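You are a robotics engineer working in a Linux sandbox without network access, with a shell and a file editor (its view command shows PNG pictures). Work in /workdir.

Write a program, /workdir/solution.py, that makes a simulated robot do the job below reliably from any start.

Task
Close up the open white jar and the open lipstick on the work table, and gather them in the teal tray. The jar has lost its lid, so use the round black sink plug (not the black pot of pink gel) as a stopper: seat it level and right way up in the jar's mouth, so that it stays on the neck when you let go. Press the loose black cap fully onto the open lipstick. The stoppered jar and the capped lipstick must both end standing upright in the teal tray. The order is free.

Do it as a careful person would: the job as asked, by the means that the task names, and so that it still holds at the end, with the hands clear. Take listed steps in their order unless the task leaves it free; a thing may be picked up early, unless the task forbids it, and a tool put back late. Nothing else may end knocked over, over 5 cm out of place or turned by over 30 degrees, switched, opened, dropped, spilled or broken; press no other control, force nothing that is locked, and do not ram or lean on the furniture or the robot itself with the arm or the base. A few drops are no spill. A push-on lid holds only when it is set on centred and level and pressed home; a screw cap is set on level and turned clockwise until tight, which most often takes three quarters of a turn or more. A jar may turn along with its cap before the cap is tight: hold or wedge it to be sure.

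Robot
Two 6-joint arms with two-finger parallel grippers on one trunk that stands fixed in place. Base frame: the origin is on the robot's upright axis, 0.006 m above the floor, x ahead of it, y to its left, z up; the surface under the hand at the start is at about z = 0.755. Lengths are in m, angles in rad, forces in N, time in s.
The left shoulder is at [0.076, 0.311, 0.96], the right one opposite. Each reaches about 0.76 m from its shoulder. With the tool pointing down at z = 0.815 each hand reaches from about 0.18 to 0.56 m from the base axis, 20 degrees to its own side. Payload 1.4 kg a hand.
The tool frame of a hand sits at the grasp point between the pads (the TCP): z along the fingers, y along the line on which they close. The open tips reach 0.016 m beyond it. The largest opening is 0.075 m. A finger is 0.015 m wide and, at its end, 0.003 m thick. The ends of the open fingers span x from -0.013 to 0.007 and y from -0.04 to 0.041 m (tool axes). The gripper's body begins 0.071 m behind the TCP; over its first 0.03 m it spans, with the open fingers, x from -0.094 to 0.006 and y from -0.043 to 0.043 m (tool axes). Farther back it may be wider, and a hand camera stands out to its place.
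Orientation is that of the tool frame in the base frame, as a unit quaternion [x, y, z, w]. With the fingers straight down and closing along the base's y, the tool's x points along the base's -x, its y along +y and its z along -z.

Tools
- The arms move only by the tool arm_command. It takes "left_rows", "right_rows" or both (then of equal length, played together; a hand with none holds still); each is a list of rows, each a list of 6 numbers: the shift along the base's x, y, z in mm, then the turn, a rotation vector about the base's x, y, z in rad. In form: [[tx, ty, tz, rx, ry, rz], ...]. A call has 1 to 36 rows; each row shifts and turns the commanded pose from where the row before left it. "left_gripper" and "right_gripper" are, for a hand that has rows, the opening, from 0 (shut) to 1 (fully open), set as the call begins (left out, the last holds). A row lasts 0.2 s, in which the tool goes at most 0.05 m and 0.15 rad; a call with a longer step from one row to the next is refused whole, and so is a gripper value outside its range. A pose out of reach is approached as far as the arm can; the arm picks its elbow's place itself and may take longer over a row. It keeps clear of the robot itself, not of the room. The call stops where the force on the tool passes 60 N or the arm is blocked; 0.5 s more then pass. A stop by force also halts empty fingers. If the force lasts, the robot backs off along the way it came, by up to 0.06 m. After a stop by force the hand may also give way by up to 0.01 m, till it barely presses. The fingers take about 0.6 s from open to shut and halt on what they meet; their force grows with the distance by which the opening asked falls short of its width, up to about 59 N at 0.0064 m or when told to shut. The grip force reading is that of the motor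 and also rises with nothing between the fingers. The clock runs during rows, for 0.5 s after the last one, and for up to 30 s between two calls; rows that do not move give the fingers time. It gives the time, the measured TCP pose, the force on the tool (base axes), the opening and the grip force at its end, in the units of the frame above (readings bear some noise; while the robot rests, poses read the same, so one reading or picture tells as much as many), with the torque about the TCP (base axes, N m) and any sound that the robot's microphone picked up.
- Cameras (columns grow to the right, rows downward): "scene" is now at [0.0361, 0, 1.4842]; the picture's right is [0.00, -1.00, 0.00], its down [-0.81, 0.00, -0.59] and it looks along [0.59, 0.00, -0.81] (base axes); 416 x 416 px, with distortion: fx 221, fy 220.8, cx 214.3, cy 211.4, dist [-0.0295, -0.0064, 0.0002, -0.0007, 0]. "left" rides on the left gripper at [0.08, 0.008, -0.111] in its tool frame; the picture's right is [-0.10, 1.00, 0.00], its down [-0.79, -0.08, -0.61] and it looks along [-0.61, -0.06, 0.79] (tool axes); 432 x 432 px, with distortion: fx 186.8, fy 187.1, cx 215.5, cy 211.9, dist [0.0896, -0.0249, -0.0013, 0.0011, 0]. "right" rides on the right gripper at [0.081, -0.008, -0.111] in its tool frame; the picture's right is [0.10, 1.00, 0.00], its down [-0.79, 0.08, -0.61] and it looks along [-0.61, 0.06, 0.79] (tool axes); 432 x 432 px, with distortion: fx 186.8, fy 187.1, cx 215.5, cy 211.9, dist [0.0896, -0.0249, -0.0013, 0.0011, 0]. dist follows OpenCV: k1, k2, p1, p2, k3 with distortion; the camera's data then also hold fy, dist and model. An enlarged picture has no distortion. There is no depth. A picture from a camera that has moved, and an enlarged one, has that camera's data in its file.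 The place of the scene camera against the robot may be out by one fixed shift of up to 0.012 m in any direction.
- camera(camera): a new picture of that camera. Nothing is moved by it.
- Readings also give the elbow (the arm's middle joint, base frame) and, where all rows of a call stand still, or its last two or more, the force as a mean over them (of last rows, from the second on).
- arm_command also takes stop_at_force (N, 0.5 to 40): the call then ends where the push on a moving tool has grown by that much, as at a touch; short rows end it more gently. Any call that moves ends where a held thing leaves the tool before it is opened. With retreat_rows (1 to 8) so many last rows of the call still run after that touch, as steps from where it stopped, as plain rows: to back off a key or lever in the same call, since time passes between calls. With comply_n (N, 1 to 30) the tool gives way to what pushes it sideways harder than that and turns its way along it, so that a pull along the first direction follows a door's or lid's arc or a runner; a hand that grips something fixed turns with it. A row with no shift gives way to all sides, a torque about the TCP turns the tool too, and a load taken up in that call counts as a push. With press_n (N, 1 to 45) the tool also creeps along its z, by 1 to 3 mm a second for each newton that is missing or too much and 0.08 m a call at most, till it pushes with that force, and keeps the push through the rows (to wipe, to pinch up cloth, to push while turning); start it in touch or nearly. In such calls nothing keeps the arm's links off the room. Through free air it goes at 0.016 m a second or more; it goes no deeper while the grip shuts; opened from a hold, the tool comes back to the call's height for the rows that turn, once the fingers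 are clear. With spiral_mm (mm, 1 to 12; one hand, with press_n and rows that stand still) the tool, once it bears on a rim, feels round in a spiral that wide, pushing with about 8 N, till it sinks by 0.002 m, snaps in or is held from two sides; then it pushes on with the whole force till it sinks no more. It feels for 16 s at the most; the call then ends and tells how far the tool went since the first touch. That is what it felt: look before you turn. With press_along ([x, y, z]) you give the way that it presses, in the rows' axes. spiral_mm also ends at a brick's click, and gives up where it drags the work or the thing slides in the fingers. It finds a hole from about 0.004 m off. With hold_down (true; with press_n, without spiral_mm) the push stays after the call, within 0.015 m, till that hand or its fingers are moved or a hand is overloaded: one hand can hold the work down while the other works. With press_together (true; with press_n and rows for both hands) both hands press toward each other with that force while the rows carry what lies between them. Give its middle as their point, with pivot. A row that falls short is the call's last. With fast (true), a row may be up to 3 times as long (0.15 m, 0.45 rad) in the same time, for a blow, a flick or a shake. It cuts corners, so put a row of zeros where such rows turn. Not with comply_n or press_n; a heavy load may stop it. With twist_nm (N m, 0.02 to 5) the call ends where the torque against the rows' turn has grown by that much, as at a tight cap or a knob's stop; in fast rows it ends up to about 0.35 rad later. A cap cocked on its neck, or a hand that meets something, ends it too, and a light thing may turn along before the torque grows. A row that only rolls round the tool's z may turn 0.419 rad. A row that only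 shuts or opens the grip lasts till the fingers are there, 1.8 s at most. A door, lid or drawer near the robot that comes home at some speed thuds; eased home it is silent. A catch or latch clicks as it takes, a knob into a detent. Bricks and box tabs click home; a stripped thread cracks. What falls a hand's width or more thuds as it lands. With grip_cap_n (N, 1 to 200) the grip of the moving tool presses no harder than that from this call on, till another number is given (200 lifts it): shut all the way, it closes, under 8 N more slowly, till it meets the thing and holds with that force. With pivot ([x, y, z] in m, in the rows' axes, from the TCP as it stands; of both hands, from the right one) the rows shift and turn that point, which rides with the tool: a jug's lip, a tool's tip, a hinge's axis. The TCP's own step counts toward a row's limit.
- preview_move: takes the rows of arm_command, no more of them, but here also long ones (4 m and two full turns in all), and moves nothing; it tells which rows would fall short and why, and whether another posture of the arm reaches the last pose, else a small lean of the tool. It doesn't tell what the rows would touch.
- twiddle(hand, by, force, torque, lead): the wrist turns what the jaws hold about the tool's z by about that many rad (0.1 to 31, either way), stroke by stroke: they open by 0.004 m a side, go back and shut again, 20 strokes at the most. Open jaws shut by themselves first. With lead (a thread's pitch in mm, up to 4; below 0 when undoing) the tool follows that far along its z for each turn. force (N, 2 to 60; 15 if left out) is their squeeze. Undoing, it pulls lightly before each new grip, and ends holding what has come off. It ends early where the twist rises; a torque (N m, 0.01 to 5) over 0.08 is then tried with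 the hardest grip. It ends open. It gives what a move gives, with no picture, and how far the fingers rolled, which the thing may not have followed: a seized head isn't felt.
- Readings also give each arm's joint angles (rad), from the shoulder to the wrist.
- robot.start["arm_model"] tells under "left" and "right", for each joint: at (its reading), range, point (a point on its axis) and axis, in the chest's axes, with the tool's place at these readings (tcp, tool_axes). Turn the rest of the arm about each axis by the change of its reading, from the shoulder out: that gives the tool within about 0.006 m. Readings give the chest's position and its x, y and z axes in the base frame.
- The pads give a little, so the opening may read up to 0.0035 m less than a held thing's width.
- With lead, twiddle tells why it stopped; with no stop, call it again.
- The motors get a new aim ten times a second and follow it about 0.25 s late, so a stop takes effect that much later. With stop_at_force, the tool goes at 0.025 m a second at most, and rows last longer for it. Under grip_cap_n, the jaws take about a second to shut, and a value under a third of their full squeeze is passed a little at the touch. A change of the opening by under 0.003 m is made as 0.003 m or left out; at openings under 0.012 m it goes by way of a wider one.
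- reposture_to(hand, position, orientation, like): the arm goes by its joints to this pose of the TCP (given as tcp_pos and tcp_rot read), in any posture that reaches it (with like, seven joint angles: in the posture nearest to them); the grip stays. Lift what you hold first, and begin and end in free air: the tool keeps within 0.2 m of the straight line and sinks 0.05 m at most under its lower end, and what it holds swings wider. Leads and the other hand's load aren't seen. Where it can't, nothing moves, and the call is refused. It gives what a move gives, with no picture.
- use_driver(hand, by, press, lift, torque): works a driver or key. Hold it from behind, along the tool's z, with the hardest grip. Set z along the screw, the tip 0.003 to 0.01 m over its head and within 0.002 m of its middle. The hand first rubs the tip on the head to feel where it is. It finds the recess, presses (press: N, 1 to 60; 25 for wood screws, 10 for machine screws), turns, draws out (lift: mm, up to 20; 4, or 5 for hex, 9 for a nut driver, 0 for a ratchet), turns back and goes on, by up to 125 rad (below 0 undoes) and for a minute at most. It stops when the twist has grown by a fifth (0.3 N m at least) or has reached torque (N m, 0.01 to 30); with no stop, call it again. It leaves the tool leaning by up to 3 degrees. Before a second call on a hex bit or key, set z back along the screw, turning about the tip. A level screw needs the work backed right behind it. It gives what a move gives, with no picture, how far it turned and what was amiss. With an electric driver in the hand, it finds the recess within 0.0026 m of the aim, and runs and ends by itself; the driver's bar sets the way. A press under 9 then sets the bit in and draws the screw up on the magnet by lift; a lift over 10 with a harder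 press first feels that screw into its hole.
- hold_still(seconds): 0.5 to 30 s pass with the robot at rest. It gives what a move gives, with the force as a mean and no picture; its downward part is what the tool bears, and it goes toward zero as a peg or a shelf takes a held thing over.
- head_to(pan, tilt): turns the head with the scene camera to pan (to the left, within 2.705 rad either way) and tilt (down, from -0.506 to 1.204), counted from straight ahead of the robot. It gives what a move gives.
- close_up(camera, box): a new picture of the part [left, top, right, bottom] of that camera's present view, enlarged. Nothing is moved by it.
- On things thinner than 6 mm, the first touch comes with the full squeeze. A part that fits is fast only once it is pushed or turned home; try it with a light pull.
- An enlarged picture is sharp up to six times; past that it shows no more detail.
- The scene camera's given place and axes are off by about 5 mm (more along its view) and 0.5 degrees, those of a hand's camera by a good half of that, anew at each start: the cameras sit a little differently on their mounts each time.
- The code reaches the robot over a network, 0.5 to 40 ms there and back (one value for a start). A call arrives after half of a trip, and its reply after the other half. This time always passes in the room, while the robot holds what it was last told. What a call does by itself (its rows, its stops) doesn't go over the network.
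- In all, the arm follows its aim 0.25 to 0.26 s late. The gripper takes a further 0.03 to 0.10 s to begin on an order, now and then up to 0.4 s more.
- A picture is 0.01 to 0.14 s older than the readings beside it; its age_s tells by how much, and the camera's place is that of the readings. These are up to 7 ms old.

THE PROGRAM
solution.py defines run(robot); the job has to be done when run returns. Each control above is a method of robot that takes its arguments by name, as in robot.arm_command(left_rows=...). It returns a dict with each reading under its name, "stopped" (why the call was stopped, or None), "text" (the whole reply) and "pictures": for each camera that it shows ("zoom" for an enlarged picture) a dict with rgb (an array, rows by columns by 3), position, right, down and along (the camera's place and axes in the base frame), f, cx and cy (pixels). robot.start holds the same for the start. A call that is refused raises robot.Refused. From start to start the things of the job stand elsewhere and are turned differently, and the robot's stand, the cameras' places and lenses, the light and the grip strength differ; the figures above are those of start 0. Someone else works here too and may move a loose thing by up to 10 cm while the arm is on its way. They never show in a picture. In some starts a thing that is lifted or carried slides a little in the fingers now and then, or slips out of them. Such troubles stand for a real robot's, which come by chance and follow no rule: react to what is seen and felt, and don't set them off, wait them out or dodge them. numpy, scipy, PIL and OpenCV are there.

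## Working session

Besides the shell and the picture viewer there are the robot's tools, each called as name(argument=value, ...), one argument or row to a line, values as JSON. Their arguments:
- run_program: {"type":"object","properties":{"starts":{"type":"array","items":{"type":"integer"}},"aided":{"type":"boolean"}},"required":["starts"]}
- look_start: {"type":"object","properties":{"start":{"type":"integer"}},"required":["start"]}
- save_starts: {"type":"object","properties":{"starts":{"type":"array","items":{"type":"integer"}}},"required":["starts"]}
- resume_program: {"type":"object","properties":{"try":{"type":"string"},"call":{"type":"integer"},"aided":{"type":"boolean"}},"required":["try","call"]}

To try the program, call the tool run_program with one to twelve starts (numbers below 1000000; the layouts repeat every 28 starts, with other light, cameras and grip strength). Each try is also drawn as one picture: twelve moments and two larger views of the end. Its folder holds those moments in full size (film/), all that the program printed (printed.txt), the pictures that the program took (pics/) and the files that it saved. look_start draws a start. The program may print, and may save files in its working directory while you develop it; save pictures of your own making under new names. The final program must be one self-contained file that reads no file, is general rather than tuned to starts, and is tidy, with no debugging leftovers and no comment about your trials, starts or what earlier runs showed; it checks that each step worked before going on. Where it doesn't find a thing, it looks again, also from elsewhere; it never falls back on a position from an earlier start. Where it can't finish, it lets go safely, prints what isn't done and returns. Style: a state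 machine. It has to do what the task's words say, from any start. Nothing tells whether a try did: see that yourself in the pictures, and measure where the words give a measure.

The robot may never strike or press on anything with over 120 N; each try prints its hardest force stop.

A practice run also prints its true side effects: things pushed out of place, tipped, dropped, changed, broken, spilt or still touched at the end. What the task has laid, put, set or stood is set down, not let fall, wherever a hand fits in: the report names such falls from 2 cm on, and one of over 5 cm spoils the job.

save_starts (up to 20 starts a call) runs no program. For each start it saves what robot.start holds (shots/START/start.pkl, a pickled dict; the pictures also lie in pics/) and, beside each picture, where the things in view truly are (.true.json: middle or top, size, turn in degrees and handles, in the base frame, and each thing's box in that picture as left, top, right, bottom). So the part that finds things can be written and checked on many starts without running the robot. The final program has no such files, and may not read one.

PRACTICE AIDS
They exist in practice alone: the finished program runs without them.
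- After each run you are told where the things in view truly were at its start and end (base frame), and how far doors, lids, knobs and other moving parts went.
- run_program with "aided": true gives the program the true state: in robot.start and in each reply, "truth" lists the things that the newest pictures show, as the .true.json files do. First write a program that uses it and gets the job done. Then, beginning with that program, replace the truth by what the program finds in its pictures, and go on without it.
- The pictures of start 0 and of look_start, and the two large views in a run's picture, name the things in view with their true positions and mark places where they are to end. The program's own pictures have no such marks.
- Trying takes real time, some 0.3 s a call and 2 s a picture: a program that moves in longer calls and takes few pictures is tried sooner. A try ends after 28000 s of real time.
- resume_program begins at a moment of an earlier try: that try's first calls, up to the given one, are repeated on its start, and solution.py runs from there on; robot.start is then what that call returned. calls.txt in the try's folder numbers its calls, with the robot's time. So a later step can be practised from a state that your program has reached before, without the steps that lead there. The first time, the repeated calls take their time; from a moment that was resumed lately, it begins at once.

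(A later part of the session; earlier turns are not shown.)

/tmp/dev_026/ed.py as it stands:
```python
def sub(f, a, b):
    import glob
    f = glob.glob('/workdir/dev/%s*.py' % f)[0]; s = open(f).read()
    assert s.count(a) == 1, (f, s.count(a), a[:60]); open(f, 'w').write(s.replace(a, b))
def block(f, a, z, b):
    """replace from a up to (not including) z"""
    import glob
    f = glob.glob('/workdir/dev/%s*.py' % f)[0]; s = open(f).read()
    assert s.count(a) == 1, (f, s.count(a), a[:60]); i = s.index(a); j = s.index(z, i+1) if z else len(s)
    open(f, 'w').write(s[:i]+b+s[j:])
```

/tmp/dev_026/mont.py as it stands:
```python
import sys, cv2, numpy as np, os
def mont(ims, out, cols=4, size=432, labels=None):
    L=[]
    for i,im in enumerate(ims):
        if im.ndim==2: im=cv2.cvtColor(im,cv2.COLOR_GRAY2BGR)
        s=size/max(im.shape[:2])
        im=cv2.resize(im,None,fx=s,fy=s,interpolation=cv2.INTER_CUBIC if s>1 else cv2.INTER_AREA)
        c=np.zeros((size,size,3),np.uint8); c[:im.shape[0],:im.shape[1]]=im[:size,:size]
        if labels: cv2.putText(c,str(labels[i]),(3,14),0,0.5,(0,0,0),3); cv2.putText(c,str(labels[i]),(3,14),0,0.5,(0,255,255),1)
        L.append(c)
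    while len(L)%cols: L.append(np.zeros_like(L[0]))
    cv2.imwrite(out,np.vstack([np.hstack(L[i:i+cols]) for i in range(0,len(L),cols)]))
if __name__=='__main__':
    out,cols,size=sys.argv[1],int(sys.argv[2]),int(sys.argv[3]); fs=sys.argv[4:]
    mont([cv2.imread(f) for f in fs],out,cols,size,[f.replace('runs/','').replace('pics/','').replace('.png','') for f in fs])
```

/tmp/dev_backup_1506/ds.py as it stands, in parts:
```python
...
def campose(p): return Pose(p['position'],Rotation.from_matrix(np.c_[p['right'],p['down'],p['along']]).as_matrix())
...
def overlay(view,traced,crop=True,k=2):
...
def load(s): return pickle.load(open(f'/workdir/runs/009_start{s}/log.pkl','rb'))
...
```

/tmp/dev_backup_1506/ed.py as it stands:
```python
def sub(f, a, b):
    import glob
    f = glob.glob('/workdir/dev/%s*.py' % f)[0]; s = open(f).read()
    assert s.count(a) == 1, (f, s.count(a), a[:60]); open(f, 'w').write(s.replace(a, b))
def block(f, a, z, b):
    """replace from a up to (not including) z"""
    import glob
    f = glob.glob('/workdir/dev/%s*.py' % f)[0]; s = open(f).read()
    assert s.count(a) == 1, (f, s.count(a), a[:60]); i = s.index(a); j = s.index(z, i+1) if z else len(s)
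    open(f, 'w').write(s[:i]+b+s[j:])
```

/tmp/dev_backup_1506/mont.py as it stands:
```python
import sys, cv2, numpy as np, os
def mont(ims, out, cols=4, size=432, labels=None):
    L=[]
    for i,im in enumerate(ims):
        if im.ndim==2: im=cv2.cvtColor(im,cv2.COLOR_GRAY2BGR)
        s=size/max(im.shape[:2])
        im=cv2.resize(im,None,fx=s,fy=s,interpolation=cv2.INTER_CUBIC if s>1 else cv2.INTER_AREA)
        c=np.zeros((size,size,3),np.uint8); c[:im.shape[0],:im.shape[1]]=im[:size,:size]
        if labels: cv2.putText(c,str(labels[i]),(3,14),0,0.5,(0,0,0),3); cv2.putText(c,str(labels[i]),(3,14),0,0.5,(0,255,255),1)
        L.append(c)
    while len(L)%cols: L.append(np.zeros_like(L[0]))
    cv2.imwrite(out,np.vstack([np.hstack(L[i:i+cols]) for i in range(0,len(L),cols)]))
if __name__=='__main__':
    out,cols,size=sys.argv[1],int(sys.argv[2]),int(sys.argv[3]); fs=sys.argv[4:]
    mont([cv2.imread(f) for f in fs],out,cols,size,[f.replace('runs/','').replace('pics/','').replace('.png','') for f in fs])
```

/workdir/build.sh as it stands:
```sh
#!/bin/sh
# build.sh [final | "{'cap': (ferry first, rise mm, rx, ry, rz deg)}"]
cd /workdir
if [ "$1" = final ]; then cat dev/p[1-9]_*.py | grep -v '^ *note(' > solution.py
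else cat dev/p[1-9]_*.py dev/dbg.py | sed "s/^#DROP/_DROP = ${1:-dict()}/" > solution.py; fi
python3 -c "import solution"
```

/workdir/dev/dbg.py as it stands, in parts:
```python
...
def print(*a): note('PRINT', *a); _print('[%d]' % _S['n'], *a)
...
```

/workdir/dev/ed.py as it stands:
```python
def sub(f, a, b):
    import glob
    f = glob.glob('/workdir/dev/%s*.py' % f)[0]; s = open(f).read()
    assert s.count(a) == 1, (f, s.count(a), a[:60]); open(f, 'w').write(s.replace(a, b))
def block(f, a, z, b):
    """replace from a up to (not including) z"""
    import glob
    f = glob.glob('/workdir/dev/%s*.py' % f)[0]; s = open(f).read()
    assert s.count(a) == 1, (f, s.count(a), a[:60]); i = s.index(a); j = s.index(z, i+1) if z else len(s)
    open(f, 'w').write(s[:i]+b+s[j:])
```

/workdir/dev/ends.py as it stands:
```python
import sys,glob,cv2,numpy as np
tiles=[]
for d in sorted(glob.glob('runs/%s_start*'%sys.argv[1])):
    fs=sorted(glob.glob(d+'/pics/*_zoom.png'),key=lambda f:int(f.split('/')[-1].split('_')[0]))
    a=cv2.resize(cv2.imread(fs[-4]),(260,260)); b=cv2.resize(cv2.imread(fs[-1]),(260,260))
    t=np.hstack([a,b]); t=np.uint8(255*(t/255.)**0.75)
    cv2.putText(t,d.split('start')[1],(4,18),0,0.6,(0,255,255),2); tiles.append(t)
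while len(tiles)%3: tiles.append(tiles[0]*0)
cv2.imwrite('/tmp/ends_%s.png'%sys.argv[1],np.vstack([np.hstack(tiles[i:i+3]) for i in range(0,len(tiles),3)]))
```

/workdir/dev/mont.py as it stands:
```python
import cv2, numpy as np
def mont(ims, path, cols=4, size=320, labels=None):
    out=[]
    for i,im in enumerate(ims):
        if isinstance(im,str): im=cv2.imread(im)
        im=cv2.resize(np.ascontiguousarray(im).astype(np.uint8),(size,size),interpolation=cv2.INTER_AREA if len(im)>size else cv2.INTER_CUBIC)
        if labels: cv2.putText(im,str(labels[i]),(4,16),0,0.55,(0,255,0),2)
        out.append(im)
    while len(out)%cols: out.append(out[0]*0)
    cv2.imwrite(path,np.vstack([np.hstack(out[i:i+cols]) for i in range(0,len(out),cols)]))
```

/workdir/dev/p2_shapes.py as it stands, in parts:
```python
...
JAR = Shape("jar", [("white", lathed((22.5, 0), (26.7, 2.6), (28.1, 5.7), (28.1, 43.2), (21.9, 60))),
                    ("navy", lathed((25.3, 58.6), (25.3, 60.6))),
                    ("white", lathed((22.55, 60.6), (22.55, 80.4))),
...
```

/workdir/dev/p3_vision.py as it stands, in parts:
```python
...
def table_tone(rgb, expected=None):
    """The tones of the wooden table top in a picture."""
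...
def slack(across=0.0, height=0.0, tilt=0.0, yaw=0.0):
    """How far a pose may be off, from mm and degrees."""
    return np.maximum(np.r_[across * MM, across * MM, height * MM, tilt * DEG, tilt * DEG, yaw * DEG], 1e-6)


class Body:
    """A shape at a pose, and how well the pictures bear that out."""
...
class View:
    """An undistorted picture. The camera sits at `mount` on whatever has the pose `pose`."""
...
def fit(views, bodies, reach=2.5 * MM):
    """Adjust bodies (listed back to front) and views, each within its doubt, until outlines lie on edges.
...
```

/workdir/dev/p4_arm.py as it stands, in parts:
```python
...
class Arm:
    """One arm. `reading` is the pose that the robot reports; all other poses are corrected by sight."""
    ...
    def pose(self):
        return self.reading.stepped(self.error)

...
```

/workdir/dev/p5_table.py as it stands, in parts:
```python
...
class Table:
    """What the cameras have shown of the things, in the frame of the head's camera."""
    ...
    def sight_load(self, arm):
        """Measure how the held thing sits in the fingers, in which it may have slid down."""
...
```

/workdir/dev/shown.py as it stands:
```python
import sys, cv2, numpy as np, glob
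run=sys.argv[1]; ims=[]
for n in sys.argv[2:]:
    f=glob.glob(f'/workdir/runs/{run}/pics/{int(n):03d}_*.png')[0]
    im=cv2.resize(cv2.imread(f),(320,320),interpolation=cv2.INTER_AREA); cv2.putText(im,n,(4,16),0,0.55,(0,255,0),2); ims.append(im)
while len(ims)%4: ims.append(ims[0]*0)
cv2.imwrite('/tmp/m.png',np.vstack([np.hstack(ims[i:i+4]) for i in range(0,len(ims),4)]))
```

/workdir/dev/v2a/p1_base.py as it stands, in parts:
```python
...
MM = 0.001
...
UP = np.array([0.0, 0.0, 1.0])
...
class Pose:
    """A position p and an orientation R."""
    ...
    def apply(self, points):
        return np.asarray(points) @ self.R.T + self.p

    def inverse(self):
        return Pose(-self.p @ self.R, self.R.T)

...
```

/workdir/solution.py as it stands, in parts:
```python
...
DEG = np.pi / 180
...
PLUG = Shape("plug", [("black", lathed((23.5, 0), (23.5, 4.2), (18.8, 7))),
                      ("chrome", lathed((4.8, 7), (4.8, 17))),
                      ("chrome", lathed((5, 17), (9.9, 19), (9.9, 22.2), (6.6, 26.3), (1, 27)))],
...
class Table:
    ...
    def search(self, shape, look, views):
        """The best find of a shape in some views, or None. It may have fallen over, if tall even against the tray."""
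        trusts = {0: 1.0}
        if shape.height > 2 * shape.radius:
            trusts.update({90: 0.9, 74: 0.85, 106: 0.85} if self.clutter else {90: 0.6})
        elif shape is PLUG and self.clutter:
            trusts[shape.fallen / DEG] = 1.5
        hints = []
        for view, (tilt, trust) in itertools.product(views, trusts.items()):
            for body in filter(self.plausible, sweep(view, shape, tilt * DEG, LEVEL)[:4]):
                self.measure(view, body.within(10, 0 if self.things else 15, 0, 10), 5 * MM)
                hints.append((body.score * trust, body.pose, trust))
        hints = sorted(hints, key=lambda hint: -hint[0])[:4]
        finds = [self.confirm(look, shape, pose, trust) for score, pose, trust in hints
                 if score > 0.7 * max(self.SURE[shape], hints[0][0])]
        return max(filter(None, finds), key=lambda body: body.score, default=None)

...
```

```bash
cd /workdir && cat > /tmp/e6.py <<'E'
import sys; sys.path.insert(0,'/workdir/dev')
from ed import *
sub('p5', '''        elif shape is PLUG and self.clutter:
            trusts[shape.fallen / DEG] = 1.5
''', '''        elif shape is PLUG and self.clutter:        # the map of the clutter rules out the pot of gel
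            trusts = {0: 1.6, shape.fallen / DEG: 1.5}
''')
E
python3 /tmp/e6.py; ./build.sh final; awk 'length>120' solution.py; grep -n "note\|SABOT\|truth\|open(\|pickle" solution.py; python3 -m pyflakes solution.py 2>&1 | head; wc -l solution.py; cp solution.py dev/final_v3.txt; diff dev/final_v2a.txt solution.py | grep '^>' | cut -c1-125
```

```text
python3.13: No module named pyflakes
1542 solution.py
>     def __init__(self, name, parts, marks, period=None, grips=(), fallen=90 * DEG):
>         self.fallen = fallen        # the tilt at which it lies when it has fallen over
>         self.grips = np.multiply(grips, MM)     # (height, width) where it is pinched: first standing, last lying
> CAP = Shape("cap", [("black", rounded_block(19.6, 0, 44, 2.7))], ["black"], 90 * DEG, grips=[(28, 19.6)])
>                  ["gold", "red"], 90 * DEG, grips=[(24, 19)])
>                ["gold", "black"], 90 * DEG, grips=[(50, 19.6)])
>              ["black"], grips=[(22, 20), (2, 47)], fallen=123 * DEG)
>                     ("hollow", lathed((20, 80.4)))], ["navy", "hollow", "bright"], grips=[(28, 56)])
>     weight = 1.5 if body.shape is PLUG else 0.5     # of the colours; the plug's hollow underside has misleading edges
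>         rank = body.match ** weight * body.support ** 3 * (1 if results else 1.3)
>         self.lead = np.zeros(3)                             # how far the command has run ahead of the reading
>         command = self.reading.p + self.lead + step[:3]
>         self.lead = command - self.reading.p
>         if self.held and self.width < 0.4 * self.held.shape.grips[0, 1]:
>             if self.at_tray(body.middle, body.shape.height / 2):
>         if body.pose.lying and abs(body.pose.tilt - body.shape.fallen) > 5 * DEG:
>         """The best find of a shape in some views, or None. It may have fallen over, if tall even against the tray."""
>         elif shape is PLUG and self.clutter:        # the map of the clutter rules out the pot of gel
>             trusts = {0: 1.6, shape.fallen / DEG: 1.5}
>         play = max(15 * MM, body.points[:, 2].max() - hand.apply(Arm.PAD)[2])
>         view = self.zoom(arm.side, hand, arm.mount, np.vstack([body.points, body.points - UP * play]), 8 * MM)
>         slid = max((seat.raised(-slip) for slip in np.arange(-9 * MM, play + 16 * MM, 3 * MM)), key=likeness)
>     def at_tray(self, point, distance):
>         """Whether a point is within some distance of the tray's wall."""
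>         return TRAY in self.things and self.things[TRAY].distances([point])[0] < distance
> 
>         self.carriers = [arm for arm in table.arms if arm.held]
>         self.start = self.carriers[0].load if self.carriers else table.pose_of(shape)
>         self.grip_height, self.grip_width = shape.grips[-1 if self.start.lying else 0]
>         for self.opening in np.minimum(self.grip_width + np.array([26, 13]) * MM, Arm.OPENING):
>         table, shape, onto, carriers = self.table, self.shape, self.onto, self.carriers
>         start, base = self.start, table.pose_of(onto)
>         pinch = thing.apply(UP * self.grip_height)
>         pinch[2] = max(pinch[2], LEVEL + (15 * MM if thing.lying else self.grip_height))
>         unhindered = arm.lead
>             if norm(arm.lead - unhindered) > 2 * arm.PLAY:
>                 raise Setback("something is in the hand's way")
>         if abs(arm.width - self.errand.grip_width) > 6 * MM:
>         with contextlib.suppress(Setback):
>             table.sight_load(arm)
>         settled, = shape.resting(shape.fallen if place.tilt > 60 * DEG else 0, [place.yaw])
>         """Stand a thing in front of an arm. If it lies at the tray or points the wrong way, first lay it down there.
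>         The table limits the hand's lean, so the thing may be set on its edge and left to settle."""
>         table, start = self.table, self.table.pose_of(shape)
>         spots = [table.free_spot([0.38, 0.25 * arm.sign, LEVEL], shape, []) for arm in self.arms]
>         rolls = [Pose(R=turn(UP * angle)) for angle in (COMPASS[::6] if start.tilt > 135 * DEG else [0])]
>         ways = [((90, 110), COMPASS[9:16]), ((90, 110), COMPASS[6::12])]
>         if not (start.lying and table.at_tray(start.apply(shape.middle), 60 * MM)):
>             ways.insert(0, ((0, 45 if shape is PLUG else 6), COMPASS))
>         for tilts, yaws in ways:
>                 return Errand(table, self.shunned, shape, None, places)
```

run_program(
  starts=[2000,2001,2002,2003,2004,2005,2006,2007,2008,2009],
)

```text
start 2000: the program ran to its end; ended at 233 s after 296 calls; force stops 0; side effects: none; picture: runs/053_start2000/film.png
truly, at the start (base frame, m): lipstick middle [0.537, 0.161, 0.792], turned -21.0 degrees; nail remover jar middle [0.498, -0.077, 0.799], turned 65.0 degrees; teal sorting tray top [0.321, -0.028, 0.762], turned -126.0 degrees; plug middle [0.419, -0.144, 0.772], turned 103.0 degrees; sorting tray middle [0.321, -0.028, 0.769], turned -126.0 degrees; settled polish bottle middle [0.469, -0.25, 0.796], turned -130.0 degrees; settled polish bottle middle [0.501, -0.212, 0.796], turned -130.0 degrees; badge blank middle [0.437, -0.302, 0.763], turned -130.0 degrees; badge blank middle [0.389, -0.36, 0.763], turned -130.0 degrees; settled polish bottle middle [0.533, -0.174, 0.796], turned -130.0 degrees; badge blank middle [0.34, -0.417, 0.763], turned -130.0 degrees; remover tin lid middle [0.557, -0.299, 0.783], turned to -0.0 degrees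 (shut 0.0, open 105.0); polish remover tin middle [0.558, -0.3, 0.769], turned -130.0 degrees; filled resin mould middle [0.599, -0.112, 0.766], turned 58.0 degrees; silver ring middle [0.276, -0.493, 0.763], turned 50.0 degrees; electric nail file switch middle [0.652, -0.183, 0.787], slid to 0.0 (shut 0.0, open 0.012)
truly, at the end (base frame, m): lipstick middle [0.297, -0.064, 0.796], turned -51.0 degrees; nail remover jar middle [0.338, -0.009, 0.803], turned 28.0 degrees; teal sorting tray top [0.321, -0.028, 0.762], turned -126.0 degrees; plug middle [0.338, -0.01, 0.856], turned 142.0 degrees; silver ring middle [0.276, -0.493, 0.763], turned 50.0 degrees; silver bangle middle [0.227, -0.55, 0.765], turned 50.0 degrees; badge blank middle [0.34, -0.417, 0.763], turned -130.0 degrees; steel cuff middle [0.179, -0.607, 0.769], turned 50.0 degrees; badge blank middle [0.389, -0.36, 0.763], turned -130.0 degrees; cleaning sponge middle [0.297, -0.63, 0.773]; water beaker middle [0.417, -0.574, 0.809], turned -130.0 degrees; ultrasonic cleaner start button middle [0.486, -0.488, 0.8], slid to -0.0 (shut 0.0, open 0.002); badge blank middle [0.437, -0.302, 0.763], turned -130.0 degrees; mobile phone middle [0.144, -0.71, 0.763], turned -130.0 degrees; settled polish bottle middle [0.469, -0.25, 0.796], turned -130.0 degrees; ultrasonic cleaner lid middle [0.582, -0.531, 0.849], turned to -0.0 degrees (shut 0.0, open 100.0)
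truly, parts that move: remover tin lid turns from 0 (shut) to 105 (open) degrees: -0 at the start, -0 to -0 on the way, -0 at the end; electric nail file switch slides from 0 (shut) to 12 (open) mm: 0 at the start, 0 to 0 on the way, 0 at the end; ultrasonic cleaner start button slides from 0 (shut) to 2 (open) mm: -0 at the start, -0 to -0 on the way, -0 at the end; ultrasonic cleaner lid turns from 0 (shut) to 100 (open) degrees: -0 at the start, -0 to -0 on the way, -0 at the end
approach: the jar is not where it was
done

start 2001: the program ran to its end; ended at 239 s after 309 calls; force stops 0; side effects: none; picture: runs/053_start2001/film.png
truly, at the start (base frame, m): lipstick middle [0.54, 0.179, 0.794], turned 26.0 degrees; nail remover jar middle [0.518, 0.03, 0.801], turned -68.0 degrees; teal sorting tray top [0.396, 0.003, 0.765], turned 82.0 degrees; plug middle [0.47, -0.136, 0.775], turned 2.0 degrees; sorting tray middle [0.396, 0.003, 0.771], turned 82.0 degrees; lipstick cap middle [0.452, 0.201, 0.783], turned 95.0 degrees; painted tip bar middle [0.574, 0.394, 0.77], turned 89.0 degrees; settled polish bottle middle [0.626, -0.043, 0.798], turned -85.0 degrees; settled polish bottle middle [0.631, -0.093, 0.798], turned -85.0 degrees; settled polish bottle middle [0.636, -0.143, 0.798], turned -85.0 degrees; painted tip bar middle [0.619, 0.398, 0.77], turned 92.0 degrees; filled resin mould middle [0.628, 0.047, 0.768], turned 103.0 degrees
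truly, at the end (base frame, m): lipstick middle [0.393, -0.039, 0.798], turned 37.0 degrees; nail remover jar middle [0.401, 0.027, 0.805], turned -77.0 degrees; teal sorting tray top [0.396, 0.003, 0.765], turned 82.0 degrees; plug middle [0.4, 0.028, 0.859], turned 24.0 degrees; painted tip bar middle [0.574, 0.394, 0.77], turned 89.0 degrees
truly, parts that move: electric nail file switch slides from 0 (shut) to 12 (open) mm: 0 at the start, 0 to 0 on the way, 0 at the end; remover tin lid turns from 0 (shut) to 105 (open) degrees: -0 at the start, -0 to -0 on the way, -0 at the end
done

start 2002: the program ran to its end; ended at 247 s after 366 calls; force stops 0; side effects: none; picture: runs/053_start2002/film.png
truly, at the start (base frame, m): lipstick middle [0.444, 0.05, 0.801], turned -141.0 degrees; nail remover jar middle [0.525, -0.109, 0.808], turned 163.0 degrees; teal sorting tray top [0.382, -0.044, 0.772], turned -13.0 degrees; plug middle [0.416, -0.18, 0.782], turned -104.0 degrees; lipstick cap middle [0.458, 0.116, 0.79], turned 87.0 degrees; sorting tray middle [0.382, -0.044, 0.778], turned -13.0 degrees; settled polish bottle middle [0.594, -0.152, 0.805], turned -93.0 degrees; settled polish bottle middle [0.591, -0.202, 0.805], turned -93.0 degrees; used tip bar middle [0.595, 0.059, 0.777], turned 93.0 degrees; settled polish bottle middle [0.588, -0.252, 0.805], turned -93.0 degrees; bare tip bar middle [0.602, 0.173, 0.777], turned 87.0 degrees; filled resin mould middle [0.609, -0.062, 0.775], turned 95.0 degrees; used tip bar middle [0.64, 0.056, 0.777], turned 96.0 degrees; bare tip bar middle [0.646, 0.171, 0.777], turned 90.0 degrees; badge blank middle [0.595, -0.312, 0.772], turned -93.0 degrees; painted tip bar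 middle [0.608, 0.288, 0.777], turned 81.0 degrees
truly, at the end (base frame, m): lipstick middle [0.342, -0.035, 0.805], turned -149.0 degrees; nail remover jar middle [0.41, -0.049, 0.812], turned -179.0 degrees; teal sorting tray top [0.382, -0.044, 0.772], turned -13.0 degrees; plug middle [0.41, -0.049, 0.866], turned -102.0 degrees; badge blank middle [0.587, -0.462, 0.772], turned -93.0 degrees; badge blank middle [0.591, -0.387, 0.772], turned -93.0 degrees
truly, parts that move: electric nail file switch slides from 0 (shut) to 12 (open) mm: 0 at the start, 0 to 0 on the way, 0 at the end; remover tin lid turns from 0 (shut) to 105 (open) degrees: -0 at the start, -0 to -0 on the way, -0 at the end
approach: the plug has been moved
done

start 2003: the program ran to its end; ended at 208 s after 274 calls; force stops 0; side effects: none; picture: runs/053_start2003/film.png
truly, at the start (base frame, m): lipstick middle [0.432, 0.104, 0.786], turned -111.0 degrees; nail remover jar middle [0.498, -0.082, 0.793], turned -32.0 degrees; teal sorting tray top [0.305, 0.068, 0.757], turned -85.0 degrees; plug middle [0.314, -0.122, 0.767], turned -167.0 degrees; lipstick cap middle [0.393, 0.2, 0.775], turned 95.0 degrees; sorting tray middle [0.305, 0.068, 0.763], turned -85.0 degrees; used tip bar middle [0.538, 0.163, 0.762], turned 101.0 degrees; settled polish bottle middle [0.572, -0.095, 0.79], turned -85.0 degrees; settled polish bottle middle [0.567, -0.045, 0.79], turned -85.0 degrees; settled polish bottle middle [0.577, -0.145, 0.79], turned -85.0 degrees; bare tip bar middle [0.527, 0.278, 0.762], turned 95.0 degrees; used tip bar middle [0.582, 0.167, 0.762], turned 104.0 degrees; filled resin mould middle [0.569, 0.046, 0.76], turned 103.0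 degrees; badge blank middle [0.593, -0.203, 0.757], turned -85.0 degrees; bare tip bar middle [0.571, 0.282, 0.762], turned 98.0 degrees; painted tip bar middle [0.516, 0.392, 0.762], turned 89.0 degrees
truly, at the end (base frame, m): lipstick middle [0.303, 0.11, 0.79], turned -130.0 degrees; nail remover jar middle [0.31, 0.045, 0.797], turned -13.0 degrees; teal sorting tray top [0.305, 0.068, 0.757], turned -85.0 degrees; plug middle [0.309, 0.045, 0.851], turned -147.0 degrees; painted tip bar middle [0.516, 0.392, 0.762], turned 89.0 degrees; lipstick cap middle [0.303, 0.11, 0.81], turned 48.0 degrees; painted tip bar middle [0.56, 0.396, 0.762], turned 92.0 degrees; bare tip bar middle [0.527, 0.278, 0.762], turned 95.0 degrees; sorting tray middle [0.305, 0.068, 0.763], turned -85.0 degrees
truly, parts that move: remover tin lid turns from 0 (shut) to 105 (open) degrees: -0 at the start, -0 to -0 on the way, -0 at the end; electric nail file switch slides from 0 (shut) to 12 (open) mm: 0 at the start, 0 to 0 on the way, 0 at the end
done

start 2004: the program ran to its end; ended at 228 s after 300 calls; force stops 0; side effects: none; picture: runs/053_start2004/film.png
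truly, at the start (base frame, m): lipstick middle [0.496, 0.033, 0.79], turned -60.0 degrees; nail remover jar middle [0.499, -0.111, 0.797], turned -141.0 degrees; teal sorting tray top [0.353, -0.012, 0.76], turned -119.0 degrees; plug middle [0.379, -0.151, 0.77], turned -74.0 degrees; lipstick cap middle [0.452, 0.152, 0.779], turned 86.0 degrees; sorting tray middle [0.353, -0.012, 0.767], turned -119.0 degrees; used tip bar middle [0.589, 0.093, 0.766], turned 92.0 degrees; bare tip bar middle [0.596, 0.208, 0.766], turned 86.0 degrees; settled polish bottle middle [0.586, -0.117, 0.794], turned -94.0 degrees; settled polish bottle middle [0.583, -0.167, 0.794], turned -94.0 degrees; used tip bar middle [0.634, 0.09, 0.766], turned 95.0 degrees; settled polish bottle middle [0.58, -0.217, 0.794], turned -94.0 degrees; filled resin mould middle [0.602, -0.028, 0.764], turned 94.0 degrees; bare tip bar middle [0.641, 0.205, 0.766], turned 89.0 degrees; painted tip bar middle [0.603, 0.323, 0.766], turned 80.0 degrees
truly, at the end (base frame, m): lipstick middle [0.374, 0.028, 0.794], turned -41.0 degrees; nail remover jar middle [0.342, -0.035, 0.801], turned -129.0 degrees; teal sorting tray top [0.353, -0.012, 0.76], turned -119.0 degrees; plug middle [0.342, -0.035, 0.854], turned -56.0 degrees; badge blank middle [0.576, -0.427, 0.761], turned -94.0 degrees; silver ring middle [0.57, -0.527, 0.761], turned 86.0 degrees; badge blank middle [0.581, -0.352, 0.761], turned -94.0 degrees; silver bangle middle [0.566, -0.602, 0.763], turned 86.0 degrees
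truly, parts that move: electric nail file switch slides from 0 (shut) to 12 (open) mm: 0 at the start, 0 to 0 on the way, 0 at the end; remover tin lid turns from 0 (shut) to 105 (open) degrees: -0 at the start, -0 to -0 on the way, -0 at the end
approach: the jar is not where it was
done

start 2005: the program ran to its end; ended at 306 s after 444 calls; force stops 0; side effects: none; picture: runs/053_start2005/film.png
truly, at the start (base frame, m): lipstick middle [0.387, -0.001, 0.803], turned 62.0 degrees; nail remover jar middle [0.467, -0.199, 0.81], turned -128.0 degrees; teal sorting tray top [0.321, -0.113, 0.773], turned 145.0 degrees; plug middle [0.326, -0.268, 0.783], turned -170.0 degrees; sorting tray middle [0.321, -0.113, 0.78], turned 145.0 degrees; settled polish bottle middle [0.534, -0.25, 0.807], turned -97.0 degrees; settled polish bottle middle [0.529, -0.3, 0.807], turned -97.0 degrees; settled polish bottle middle [0.54, -0.201, 0.807], turned -97.0 degrees; badge blank middle [0.531, -0.361, 0.774], turned -97.0 degrees; filled resin mould middle [0.561, -0.112, 0.777], turned 91.0 degrees; badge blank middle [0.522, -0.435, 0.774], turned -97.0 degrees; remover tin lid middle [0.629, -0.292, 0.794], turned to -0.0 degrees (shut 0.0, open 105.0); polish remover tin middle [0.63, -0.292, 0.78], turned -97.0 degrees; lipstick cap middle [0.423, 0.075, 0.792], turned 83.0 degrees; electric nail file switch middle [0.645, -0.143, 0.798], slid to 0.0 (shut 0.0, open 0.012); painted tip bar middle [0.583, 0.237, 0.779], turned 77.0 degrees
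truly, at the end (base frame, m): lipstick middle [0.274, -0.082, 0.807], turned 24.0 degrees; nail remover jar middle [0.332, -0.12, 0.814], turned -81.0 degrees; teal sorting tray top [0.312, -0.106, 0.773], turned 146.0 degrees; plug middle [0.332, -0.12, 0.867], turned -97.0 degrees; badge blank middle [0.513, -0.51, 0.774], turned -97.0 degrees; badge blank middle [0.522, -0.435, 0.774], turned -97.0 degrees; silver ring middle [0.501, -0.609, 0.774], turned 83.0 degrees; badge blank middle [0.531, -0.361, 0.774], turned -97.0 degrees; settled polish bottle middle [0.529, -0.3, 0.807], turned -97.0 degrees; lipstick cap middle [0.274, -0.082, 0.826], turned 26.0 degrees; silver bangle middle [0.492, -0.683, 0.776], turned 83.0 degrees; sorting tray middle [0.312, -0.106, 0.78], turned 146.0 degrees; settled polish bottle middle [0.534, -0.25, 0.807], turned -97.0 degrees
truly, parts that move: remover tin lid turns from 0 (shut) to 105 (open) degrees: -0 at the start, -0 to -0 on the way, -0 at the end; electric nail file switch slides from 0 (shut) to 12 (open) mm: 0 at the start, 0 to 0 on the way, 0 at the end
carry: the right arm was stopped: stopped in row 8 (right hand): the held thing left the tool; the commanded pose is now the measured one
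put_aside: the jar does not go down into its place
put_aside: the jar does not go down into its place
put_aside: the jar does not go down into its place
done

start 2006: the program ran to its end; ended at 223 s after 298 calls; force stops 0; side effects: none; picture: runs/053_start2006/film.png
truly, at the start (base frame, m): lipstick middle [0.513, 0.231, 0.794], turned -70.0 degrees; nail remover jar middle [0.508, 0.009, 0.801], turned -68.0 degrees; teal sorting tray top [0.363, 0.046, 0.765], turned 86.0 degrees; plug middle [0.489, -0.117, 0.775], turned -170.0 degrees; lipstick cap middle [0.439, 0.219, 0.783], turned 96.0 degrees; sorting tray middle [0.363, 0.046, 0.771], turned 86.0 degrees; bare tip bar middle [0.572, 0.298, 0.77], turned 96.0 degrees; used tip bar middle [0.584, 0.183, 0.77], turned 102.0 degrees; painted tip bar middle [0.561, 0.412, 0.77], turned 90.0 degrees; bare tip bar middle [0.617, 0.302, 0.77], turned 99.0 degrees; used tip bar middle [0.628, 0.188, 0.77], turned 105.0 degrees; settled polish bottle middle [0.615, -0.025, 0.798], turned -84.0 degrees; painted tip bar middle [0.605, 0.417, 0.77], turned 93.0 degrees; settled polish bottle middle [0.62, -0.074, 0.798], turned -84.0 degrees; settled polish bottle middle [0.625, -0.124, 0.798], turned -84.0 degrees; filled resin mould middle [0.616, 0.066, 0.768], turned 104.0 degrees
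truly, at the end (base frame, m): lipstick middle [0.368, 0.089, 0.798], turned -125.0 degrees; nail remover jar middle [0.362, 0.021, 0.805], turned -57.0 degrees; teal sorting tray top [0.363, 0.046, 0.765], turned 86.0 degrees; plug middle [0.362, 0.022, 0.859], turned -159.0 degrees; painted tip bar middle [0.561, 0.412, 0.77], turned 90.0 degrees; painted tip bar middle [0.605, 0.417, 0.77], turned 93.0 degrees
truly, parts that move: electric nail file switch slides from 0 (shut) to 12 (open) mm: 0 at the start, 0 to 0 on the way, 0 at the end; remover tin lid turns from 0 (shut) to 105 (open) degrees: -0 at the start, -0 to -0 on the way, -0 at the end
done

start 2007: the program ran to its end; ended at 303 s after 536 calls; force stops 0; side effects: none; picture: runs/053_start2007/film.png
truly, at the start (base frame, m): lipstick middle [0.449, 0.192, 0.784], turned -68.0 degrees; nail remover jar middle [0.482, -0.065, 0.791], turned 4.0 degrees; teal sorting tray top [0.335, 0.06, 0.754], turned -95.0 degrees; plug middle [0.314, -0.181, 0.764], turned -164.0 degrees; sorting tray middle [0.335, 0.06, 0.761], turned -95.0 degrees; settled polish bottle middle [0.576, -0.097, 0.788], turned -84.0 degrees; settled polish bottle middle [0.581, -0.147, 0.788], turned -84.0 degrees; painted tip bar middle [0.514, 0.389, 0.76], turned 90.0 degrees; settled polish bottle middle [0.57, -0.047, 0.788], turned -84.0 degrees; lipstick cap middle [0.394, 0.195, 0.773], turned 96.0 degrees; badge blank middle [0.597, -0.205, 0.755], turned -84.0 degrees; painted tip bar middle [0.558, 0.394, 0.76], turned 93.0 degrees; filled resin mould middle [0.571, 0.043, 0.758], turned 104.0 degrees; badge blank middle [0.605, -0.28, 0.755], turned -84.0 degrees; bare tip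 bar middle [0.526, 0.275, 0.76], turned 96.0 degrees; gel pot middle [0.615, 0.43, 0.762], turned 96.0 degrees
truly, at the end (base frame, m): lipstick middle [0.343, 0.1, 0.788], turned -127.0 degrees; nail remover jar middle [0.334, 0.037, 0.795], turned 48.0 degrees; teal sorting tray top [0.335, 0.06, 0.754], turned -95.0 degrees; plug middle [0.334, 0.037, 0.848], turned -138.0 degrees; painted tip bar middle [0.514, 0.389, 0.76], turned 90.0 degrees; lipstick cap middle [0.343, 0.1, 0.807], turned 54.0 degrees; painted tip bar middle [0.558, 0.394, 0.76], turned 93.0 degrees; bare tip bar middle [0.526, 0.275, 0.76], turned 96.0 degrees
truly, parts that move: remover tin lid turns from 0 (shut) to 105 (open) degrees: -0 at the start, -0 to -0 on the way, -0 at the end; electric nail file switch slides from 0 (shut) to 12 (open) mm: 0 at the start, 0 to 0 on the way, 0 at the end
approach: the jar is not where it was
done

start 2008: the program ran to its end; ended at 222 s after 312 calls; force stops 0; side effects: none; picture: runs/053_start2008/film.png
truly, at the start (base frame, m): lipstick middle [0.504, 0.071, 0.802], turned -115.0 degrees; nail remover jar middle [0.483, -0.018, 0.809], turned -52.0 degrees; teal sorting tray top [0.373, 0.001, 0.773], turned 88.0 degrees; plug middle [0.383, -0.203, 0.783], turned 58.0 degrees; sorting tray middle [0.373, 0.001, 0.779], turned 88.0 degrees; lipstick cap middle [0.449, 0.178, 0.791], turned 88.0 degrees; settled polish bottle middle [0.589, -0.136, 0.806], turned -92.0 degrees; settled polish bottle middle [0.587, -0.186, 0.806], turned -92.0 degrees; settled polish bottle middle [0.591, -0.087, 0.806], turned -92.0 degrees; badge blank middle [0.595, -0.247, 0.773], turned -92.0 degrees;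 filled resin mould middle [0.604, 0.003, 0.776], turned 96.0 degrees; badge blank middle [0.593, -0.322, 0.773], turned -92.0 degrees; used tip bar middle [0.587, 0.124, 0.778], turned 94.0 degrees; remover tin lid middle [0.687, -0.17, 0.794], turned to -0.0 degrees (shut 0.0, open 105.0); polish remover tin middle [0.688, -0.17, 0.779], turned -92.0 degrees; electric nail file switch middle [0.689, -0.02, 0.798], slid to 0.0 (shut 0.0, open 0.012)
truly, at the end (base frame, m): lipstick middle [0.375, 0.045, 0.806], turned -122.0 degrees; nail remover jar middle [0.374, -0.026, 0.813], turned -43.0 degrees; teal sorting tray top [0.373, 0.001, 0.773], turned 88.0 degrees; plug middle [0.373, -0.026, 0.867], turned 86.0 degrees; silver ring middle [0.587, -0.497, 0.773], turned 88.0 degrees
truly, parts that move: remover tin lid turns from 0 (shut) to 105 (open) degrees: -0 at the start, -0 to -0 on the way, -0 at the end; electric nail file switch slides from 0 (shut) to 12 (open) mm: 0 at the start, 0 to 0 on the way, 0 at the end
done

start 2009: the program ran to its end; ended at 235 s after 348 calls; force stops 0; side effects: none; picture: runs/053_start2009/film.png
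truly, at the start (base frame, m): lipstick middle [0.407, 0.295, 0.788], turned -179.0 degrees; nail remover jar middle [0.514, -0.073, 0.795], turned 160.0 degrees; teal sorting tray top [0.357, 0.102, 0.758], turned 130.0 degrees; plug middle [0.395, -0.111, 0.768], turned 129.0 degrees; lipstick cap middle [0.421, 0.242, 0.777], turned 95.0 degrees; sorting tray middle [0.357, 0.102, 0.765], turned 130.0 degrees; used tip bar middle [0.565, 0.203, 0.764], turned 101.0 degrees; bare tip bar middle [0.555, 0.318, 0.764], turned 95.0 degrees; used tip bar middle [0.61, 0.207, 0.764], turned 104.0 degrees; bare tip bar middle [0.6, 0.322, 0.764], turned 98.0 degrees; painted tip bar middle [0.546, 0.433, 0.764], turned 89.0 degrees; filled resin mould middle [0.594, 0.085, 0.762], turned 103.0 degrees; settled polish bottle middle [0.596, -0.055, 0.792], turned -85.0 degrees; settled polish bottle middle [0.592, -0.005, 0.792], turned -85.0 degrees; settled polish bottle middle [0.6, -0.105, 0.792], turned -85.0 degrees; painted tip bar middle [0.591, 0.436, 0.764], turned 92.0 degrees
truly, at the end (base frame, m): lipstick middle [0.327, 0.135, 0.792], turned 144.0 degrees; nail remover jar middle [0.376, 0.084, 0.799], turned -145.0 degrees; teal sorting tray top [0.357, 0.102, 0.758], turned 130.0 degrees; plug middle [0.376, 0.084, 0.852], turned 153.0 degrees; lipstick cap middle [0.327, 0.135, 0.811], turned 54.0 degrees; painted tip bar middle [0.546, 0.433, 0.764], turned 89.0 degrees; bare tip bar middle [0.555, 0.318, 0.764], turned 95.0 degrees; painted tip bar middle [0.591, 0.436, 0.764], turned 92.0 degrees
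truly, parts that move: electric nail file switch slides from 0 (shut) to 12 (open) mm: 0 at the start, 0 to 0 on the way, 0 at the end; remover tin lid turns from 0 (shut) to 105 (open) degrees: -0 at the start, -0 to -0 on the way, -0 at the end
done
```

```bash
cd /workdir; python3 dev/ends.py 053; ls runs/053_start2005/pics | grep png | tr '\n' ' ' | sed 's/_zoom.png//g' | cut -c480-1500
```

```text
225 227 238 245 246 247 248 252 254 259 262 264 270 274 283 292 295 296 297 298 320 323 324 325 326 347 351 352 353 354 365 366 367 368 369 370 371 375 377 380 382 386 393 397 398 400 402 404 406 415 422 423 424 425 429 431 434 436 442 445 446 448 451 453 455 457 459 461 463 465 467 469 471 477 478 479 480 
```

View /tmp/ends_053.png

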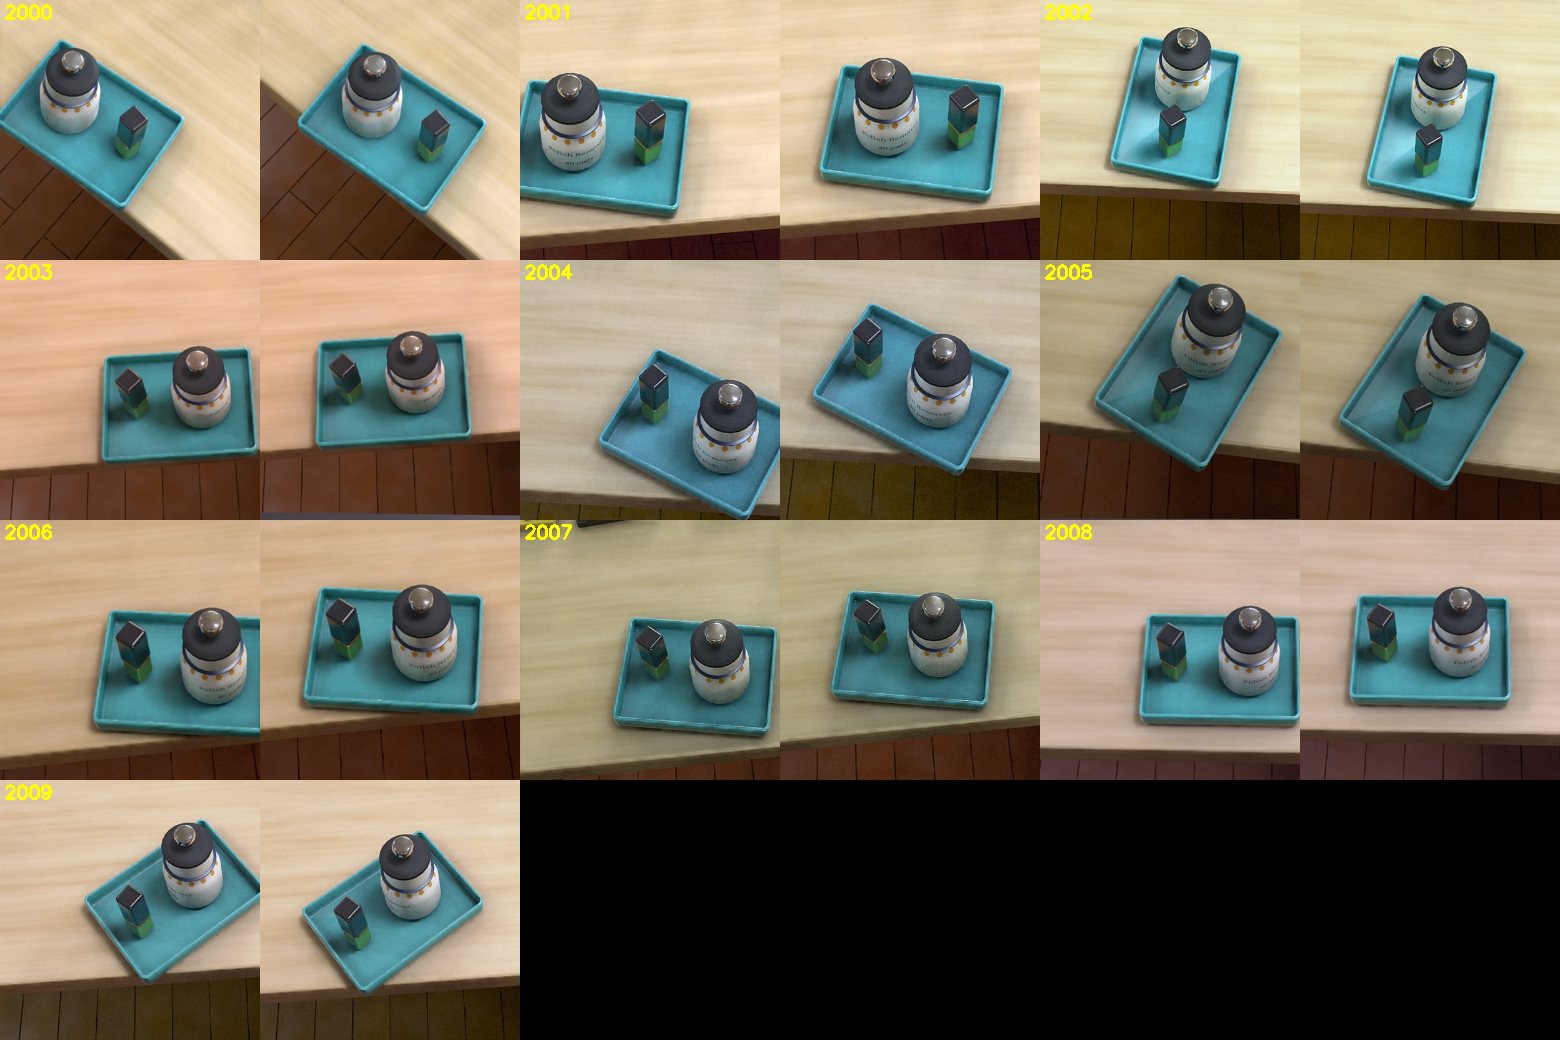

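```bash
cd /workdir && python3 dev/shown.py 053_start2005 283 292 298 320 326 347 354 367
```

```text
(no output)
```

View /tmp/m.png

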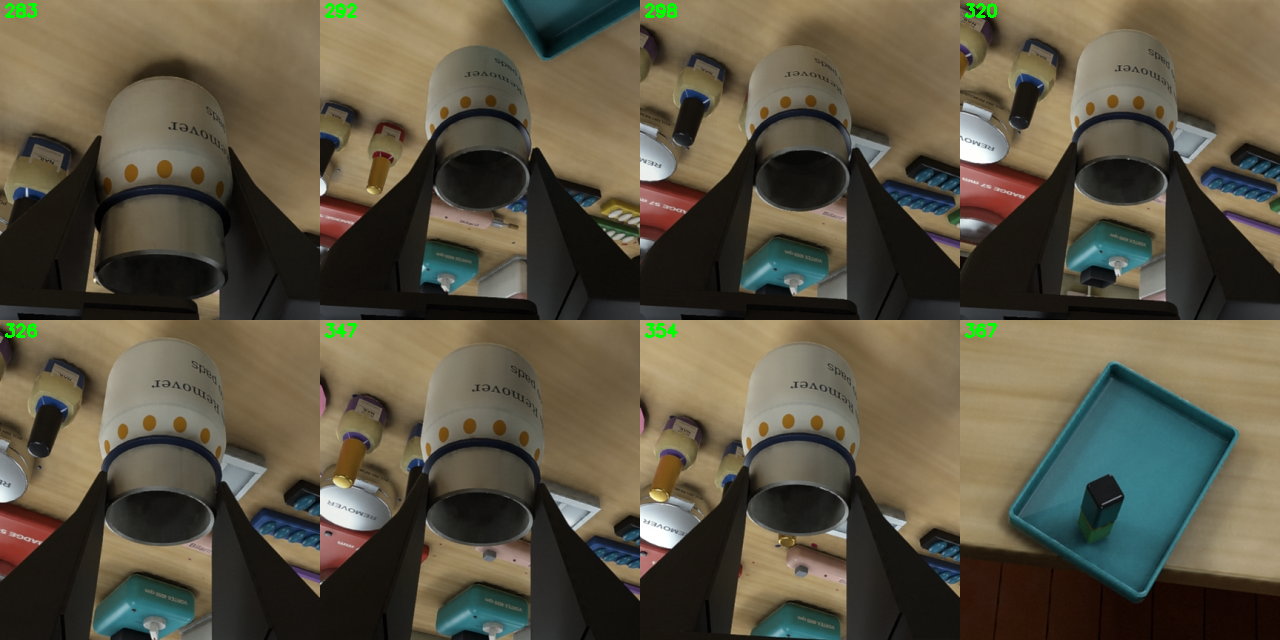

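```bash
cd /workdir && sed -n '244,335p' runs/053_start2005/calls.txt | awk '{printf "%s:%s:%s ", $1, $2, substr($4,1,1)} END {print ""}'; export OMP_NUM_THREADS=1; cat > dev/slipjar.py <<'E'
import sys,json; sys.path.insert(0,'/workdir/dev')
from ds import *
run=sys.argv[1]; side=sys.argv[2]
def pic(n):
    f=glob.glob(f'/workdir/runs/{run}/pics/{n:03d}_zoom.png')[0]; p=json.load(open(f[:-3]+'json')); p['rgb']=cv2.imread(f)[...,::-1]; return p
class R: start=pickle.load(open('/workdir/shots/1/start.pkl','rb')); Refused=Exception
arm=Arm(R,side); t=Table(R,[arm]); t.tone=table_tone(pic(6)['rgb'])
ns=[int(a) for a in sys.argv[3:]]; ims=[]
def zoom(c,pose,mount,*a):
    global V; V=View(pic(n),pose,mount,slack(),t.tone); return V
t.zoom=zoom
_b=best_fit
def best_fit(view,scene,body,*a):
    global S,B; _b(view,scene,body,*a); S,B=scene,body
for n in ns:
    arm.reading=campose(pic(n))@arm.mount.inverse(); arm.width=(55 if n==ns[0] else 44)*MM
    if n==ns[0]: arm.held=Body(JAR,arm.pose.inverse()@Pose(arm.pose.apply(Arm.PAD)-UP*28*MM))
    try: t.sight_load(arm); ok='ok'
    except Setback: ok='FAIL'
    print(n,ok,'m%.2f s%.2f'%(B.match,B.support),'pad',arm.held.pose.inverse().apply(Arm.PAD)*1000,'tilt %.1f'%(arm.load.tilt/DEG),'lean %.1f'%(-np.arcsin(arm.pose.R[2,0])/DEG),arm.pose.p*1000)
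    p=B.pose; ims.append(overlay(V,fit([V],S),False,1)); B.pose=p
mont(ims,'/tmp/m.png',4,320,ns)
E
python3 dev/slipjar.py 053_start2005 right 283 292 298 320 326 347 354
```

```text
244:148.0:a 245:148.9:a 246:149.6:a 247:149.6:c 248:150.4:a 249:151.1:a 250:151.8:a 251:151.8:c 252:153.8:a 253:155.0:a 254:155.7:a 255:156.4:a 256:157.2:a 257:157.9:a 258:158.9:a 259:158.9:c 260:159.9:a 261:162.6:a 262:163.3:a 263:164.0:a 264:164.8:a 265:165.5:a 266:167.1:a 267:167.1:c 268:168.0:a 269:170.1:a 270:170.1:c 271:170.2:c 272:170.2:c 273:170.3:c 274:171.3:a 275:172.6:a 276:173.7:a 277:174.8:a 278:175.5:a 279:176.2:a 280:177.1:a 281:177.8:a 282:178.5:a 283:179.2:a 284:179.9:a 285:180.6:a 286:181.3:a 287:182.0:a 288:182.8:a 289:183.5:a 290:184.2:a 291:184.9:a 292:186.6:a 293:186.6:c 294:187.5:a 295:188.4:a 296:188.4:c 297:188.5:c 298:188.5:c 299:188.7:c 300:189.6:a 301:191.6:a 302:192.5:a 303:193.4:a 304:194.3:a 305:195.0:a 306:195.7:a 307:196.5:a 308:197.2:a 309:198.0:a 310:198.7:a 311:199.4:a 312:200.1:a 313:200.8:a 314:201.5:a 315:202.2:a 316:202.9:a 317:203.7:a 318:205.2:a 319:205.2:c 320:206.1:a 321:207.0:a 322:207.0:c 323:207.1:c 324:207.1:c 325:207.2:c 326:208.2:a 327:210.1:a 328:211.2:a 329:212.1:a 330:213.0:a 331:213.9:a 332:215.9:a 333:217.2:a 334:219.7:a 335:219.7:c Traceback (most recent call last):
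  File "/workdir/dev/slipjar.py", line 20, in <module>
    print(n,ok,'m%.2f s%.2f'%(B.match,B.support),'pad',arm.held.pose.inverse().apply(Arm.PAD)*1000,'tilt %.1f'%(arm.load.tilt/DEG),'lean %.1f'%(-np.arcsin(arm.pose.R[2,0])/DEG),arm.pose.p*1000)
                              ^
NameError: name 'B' is not defined
```

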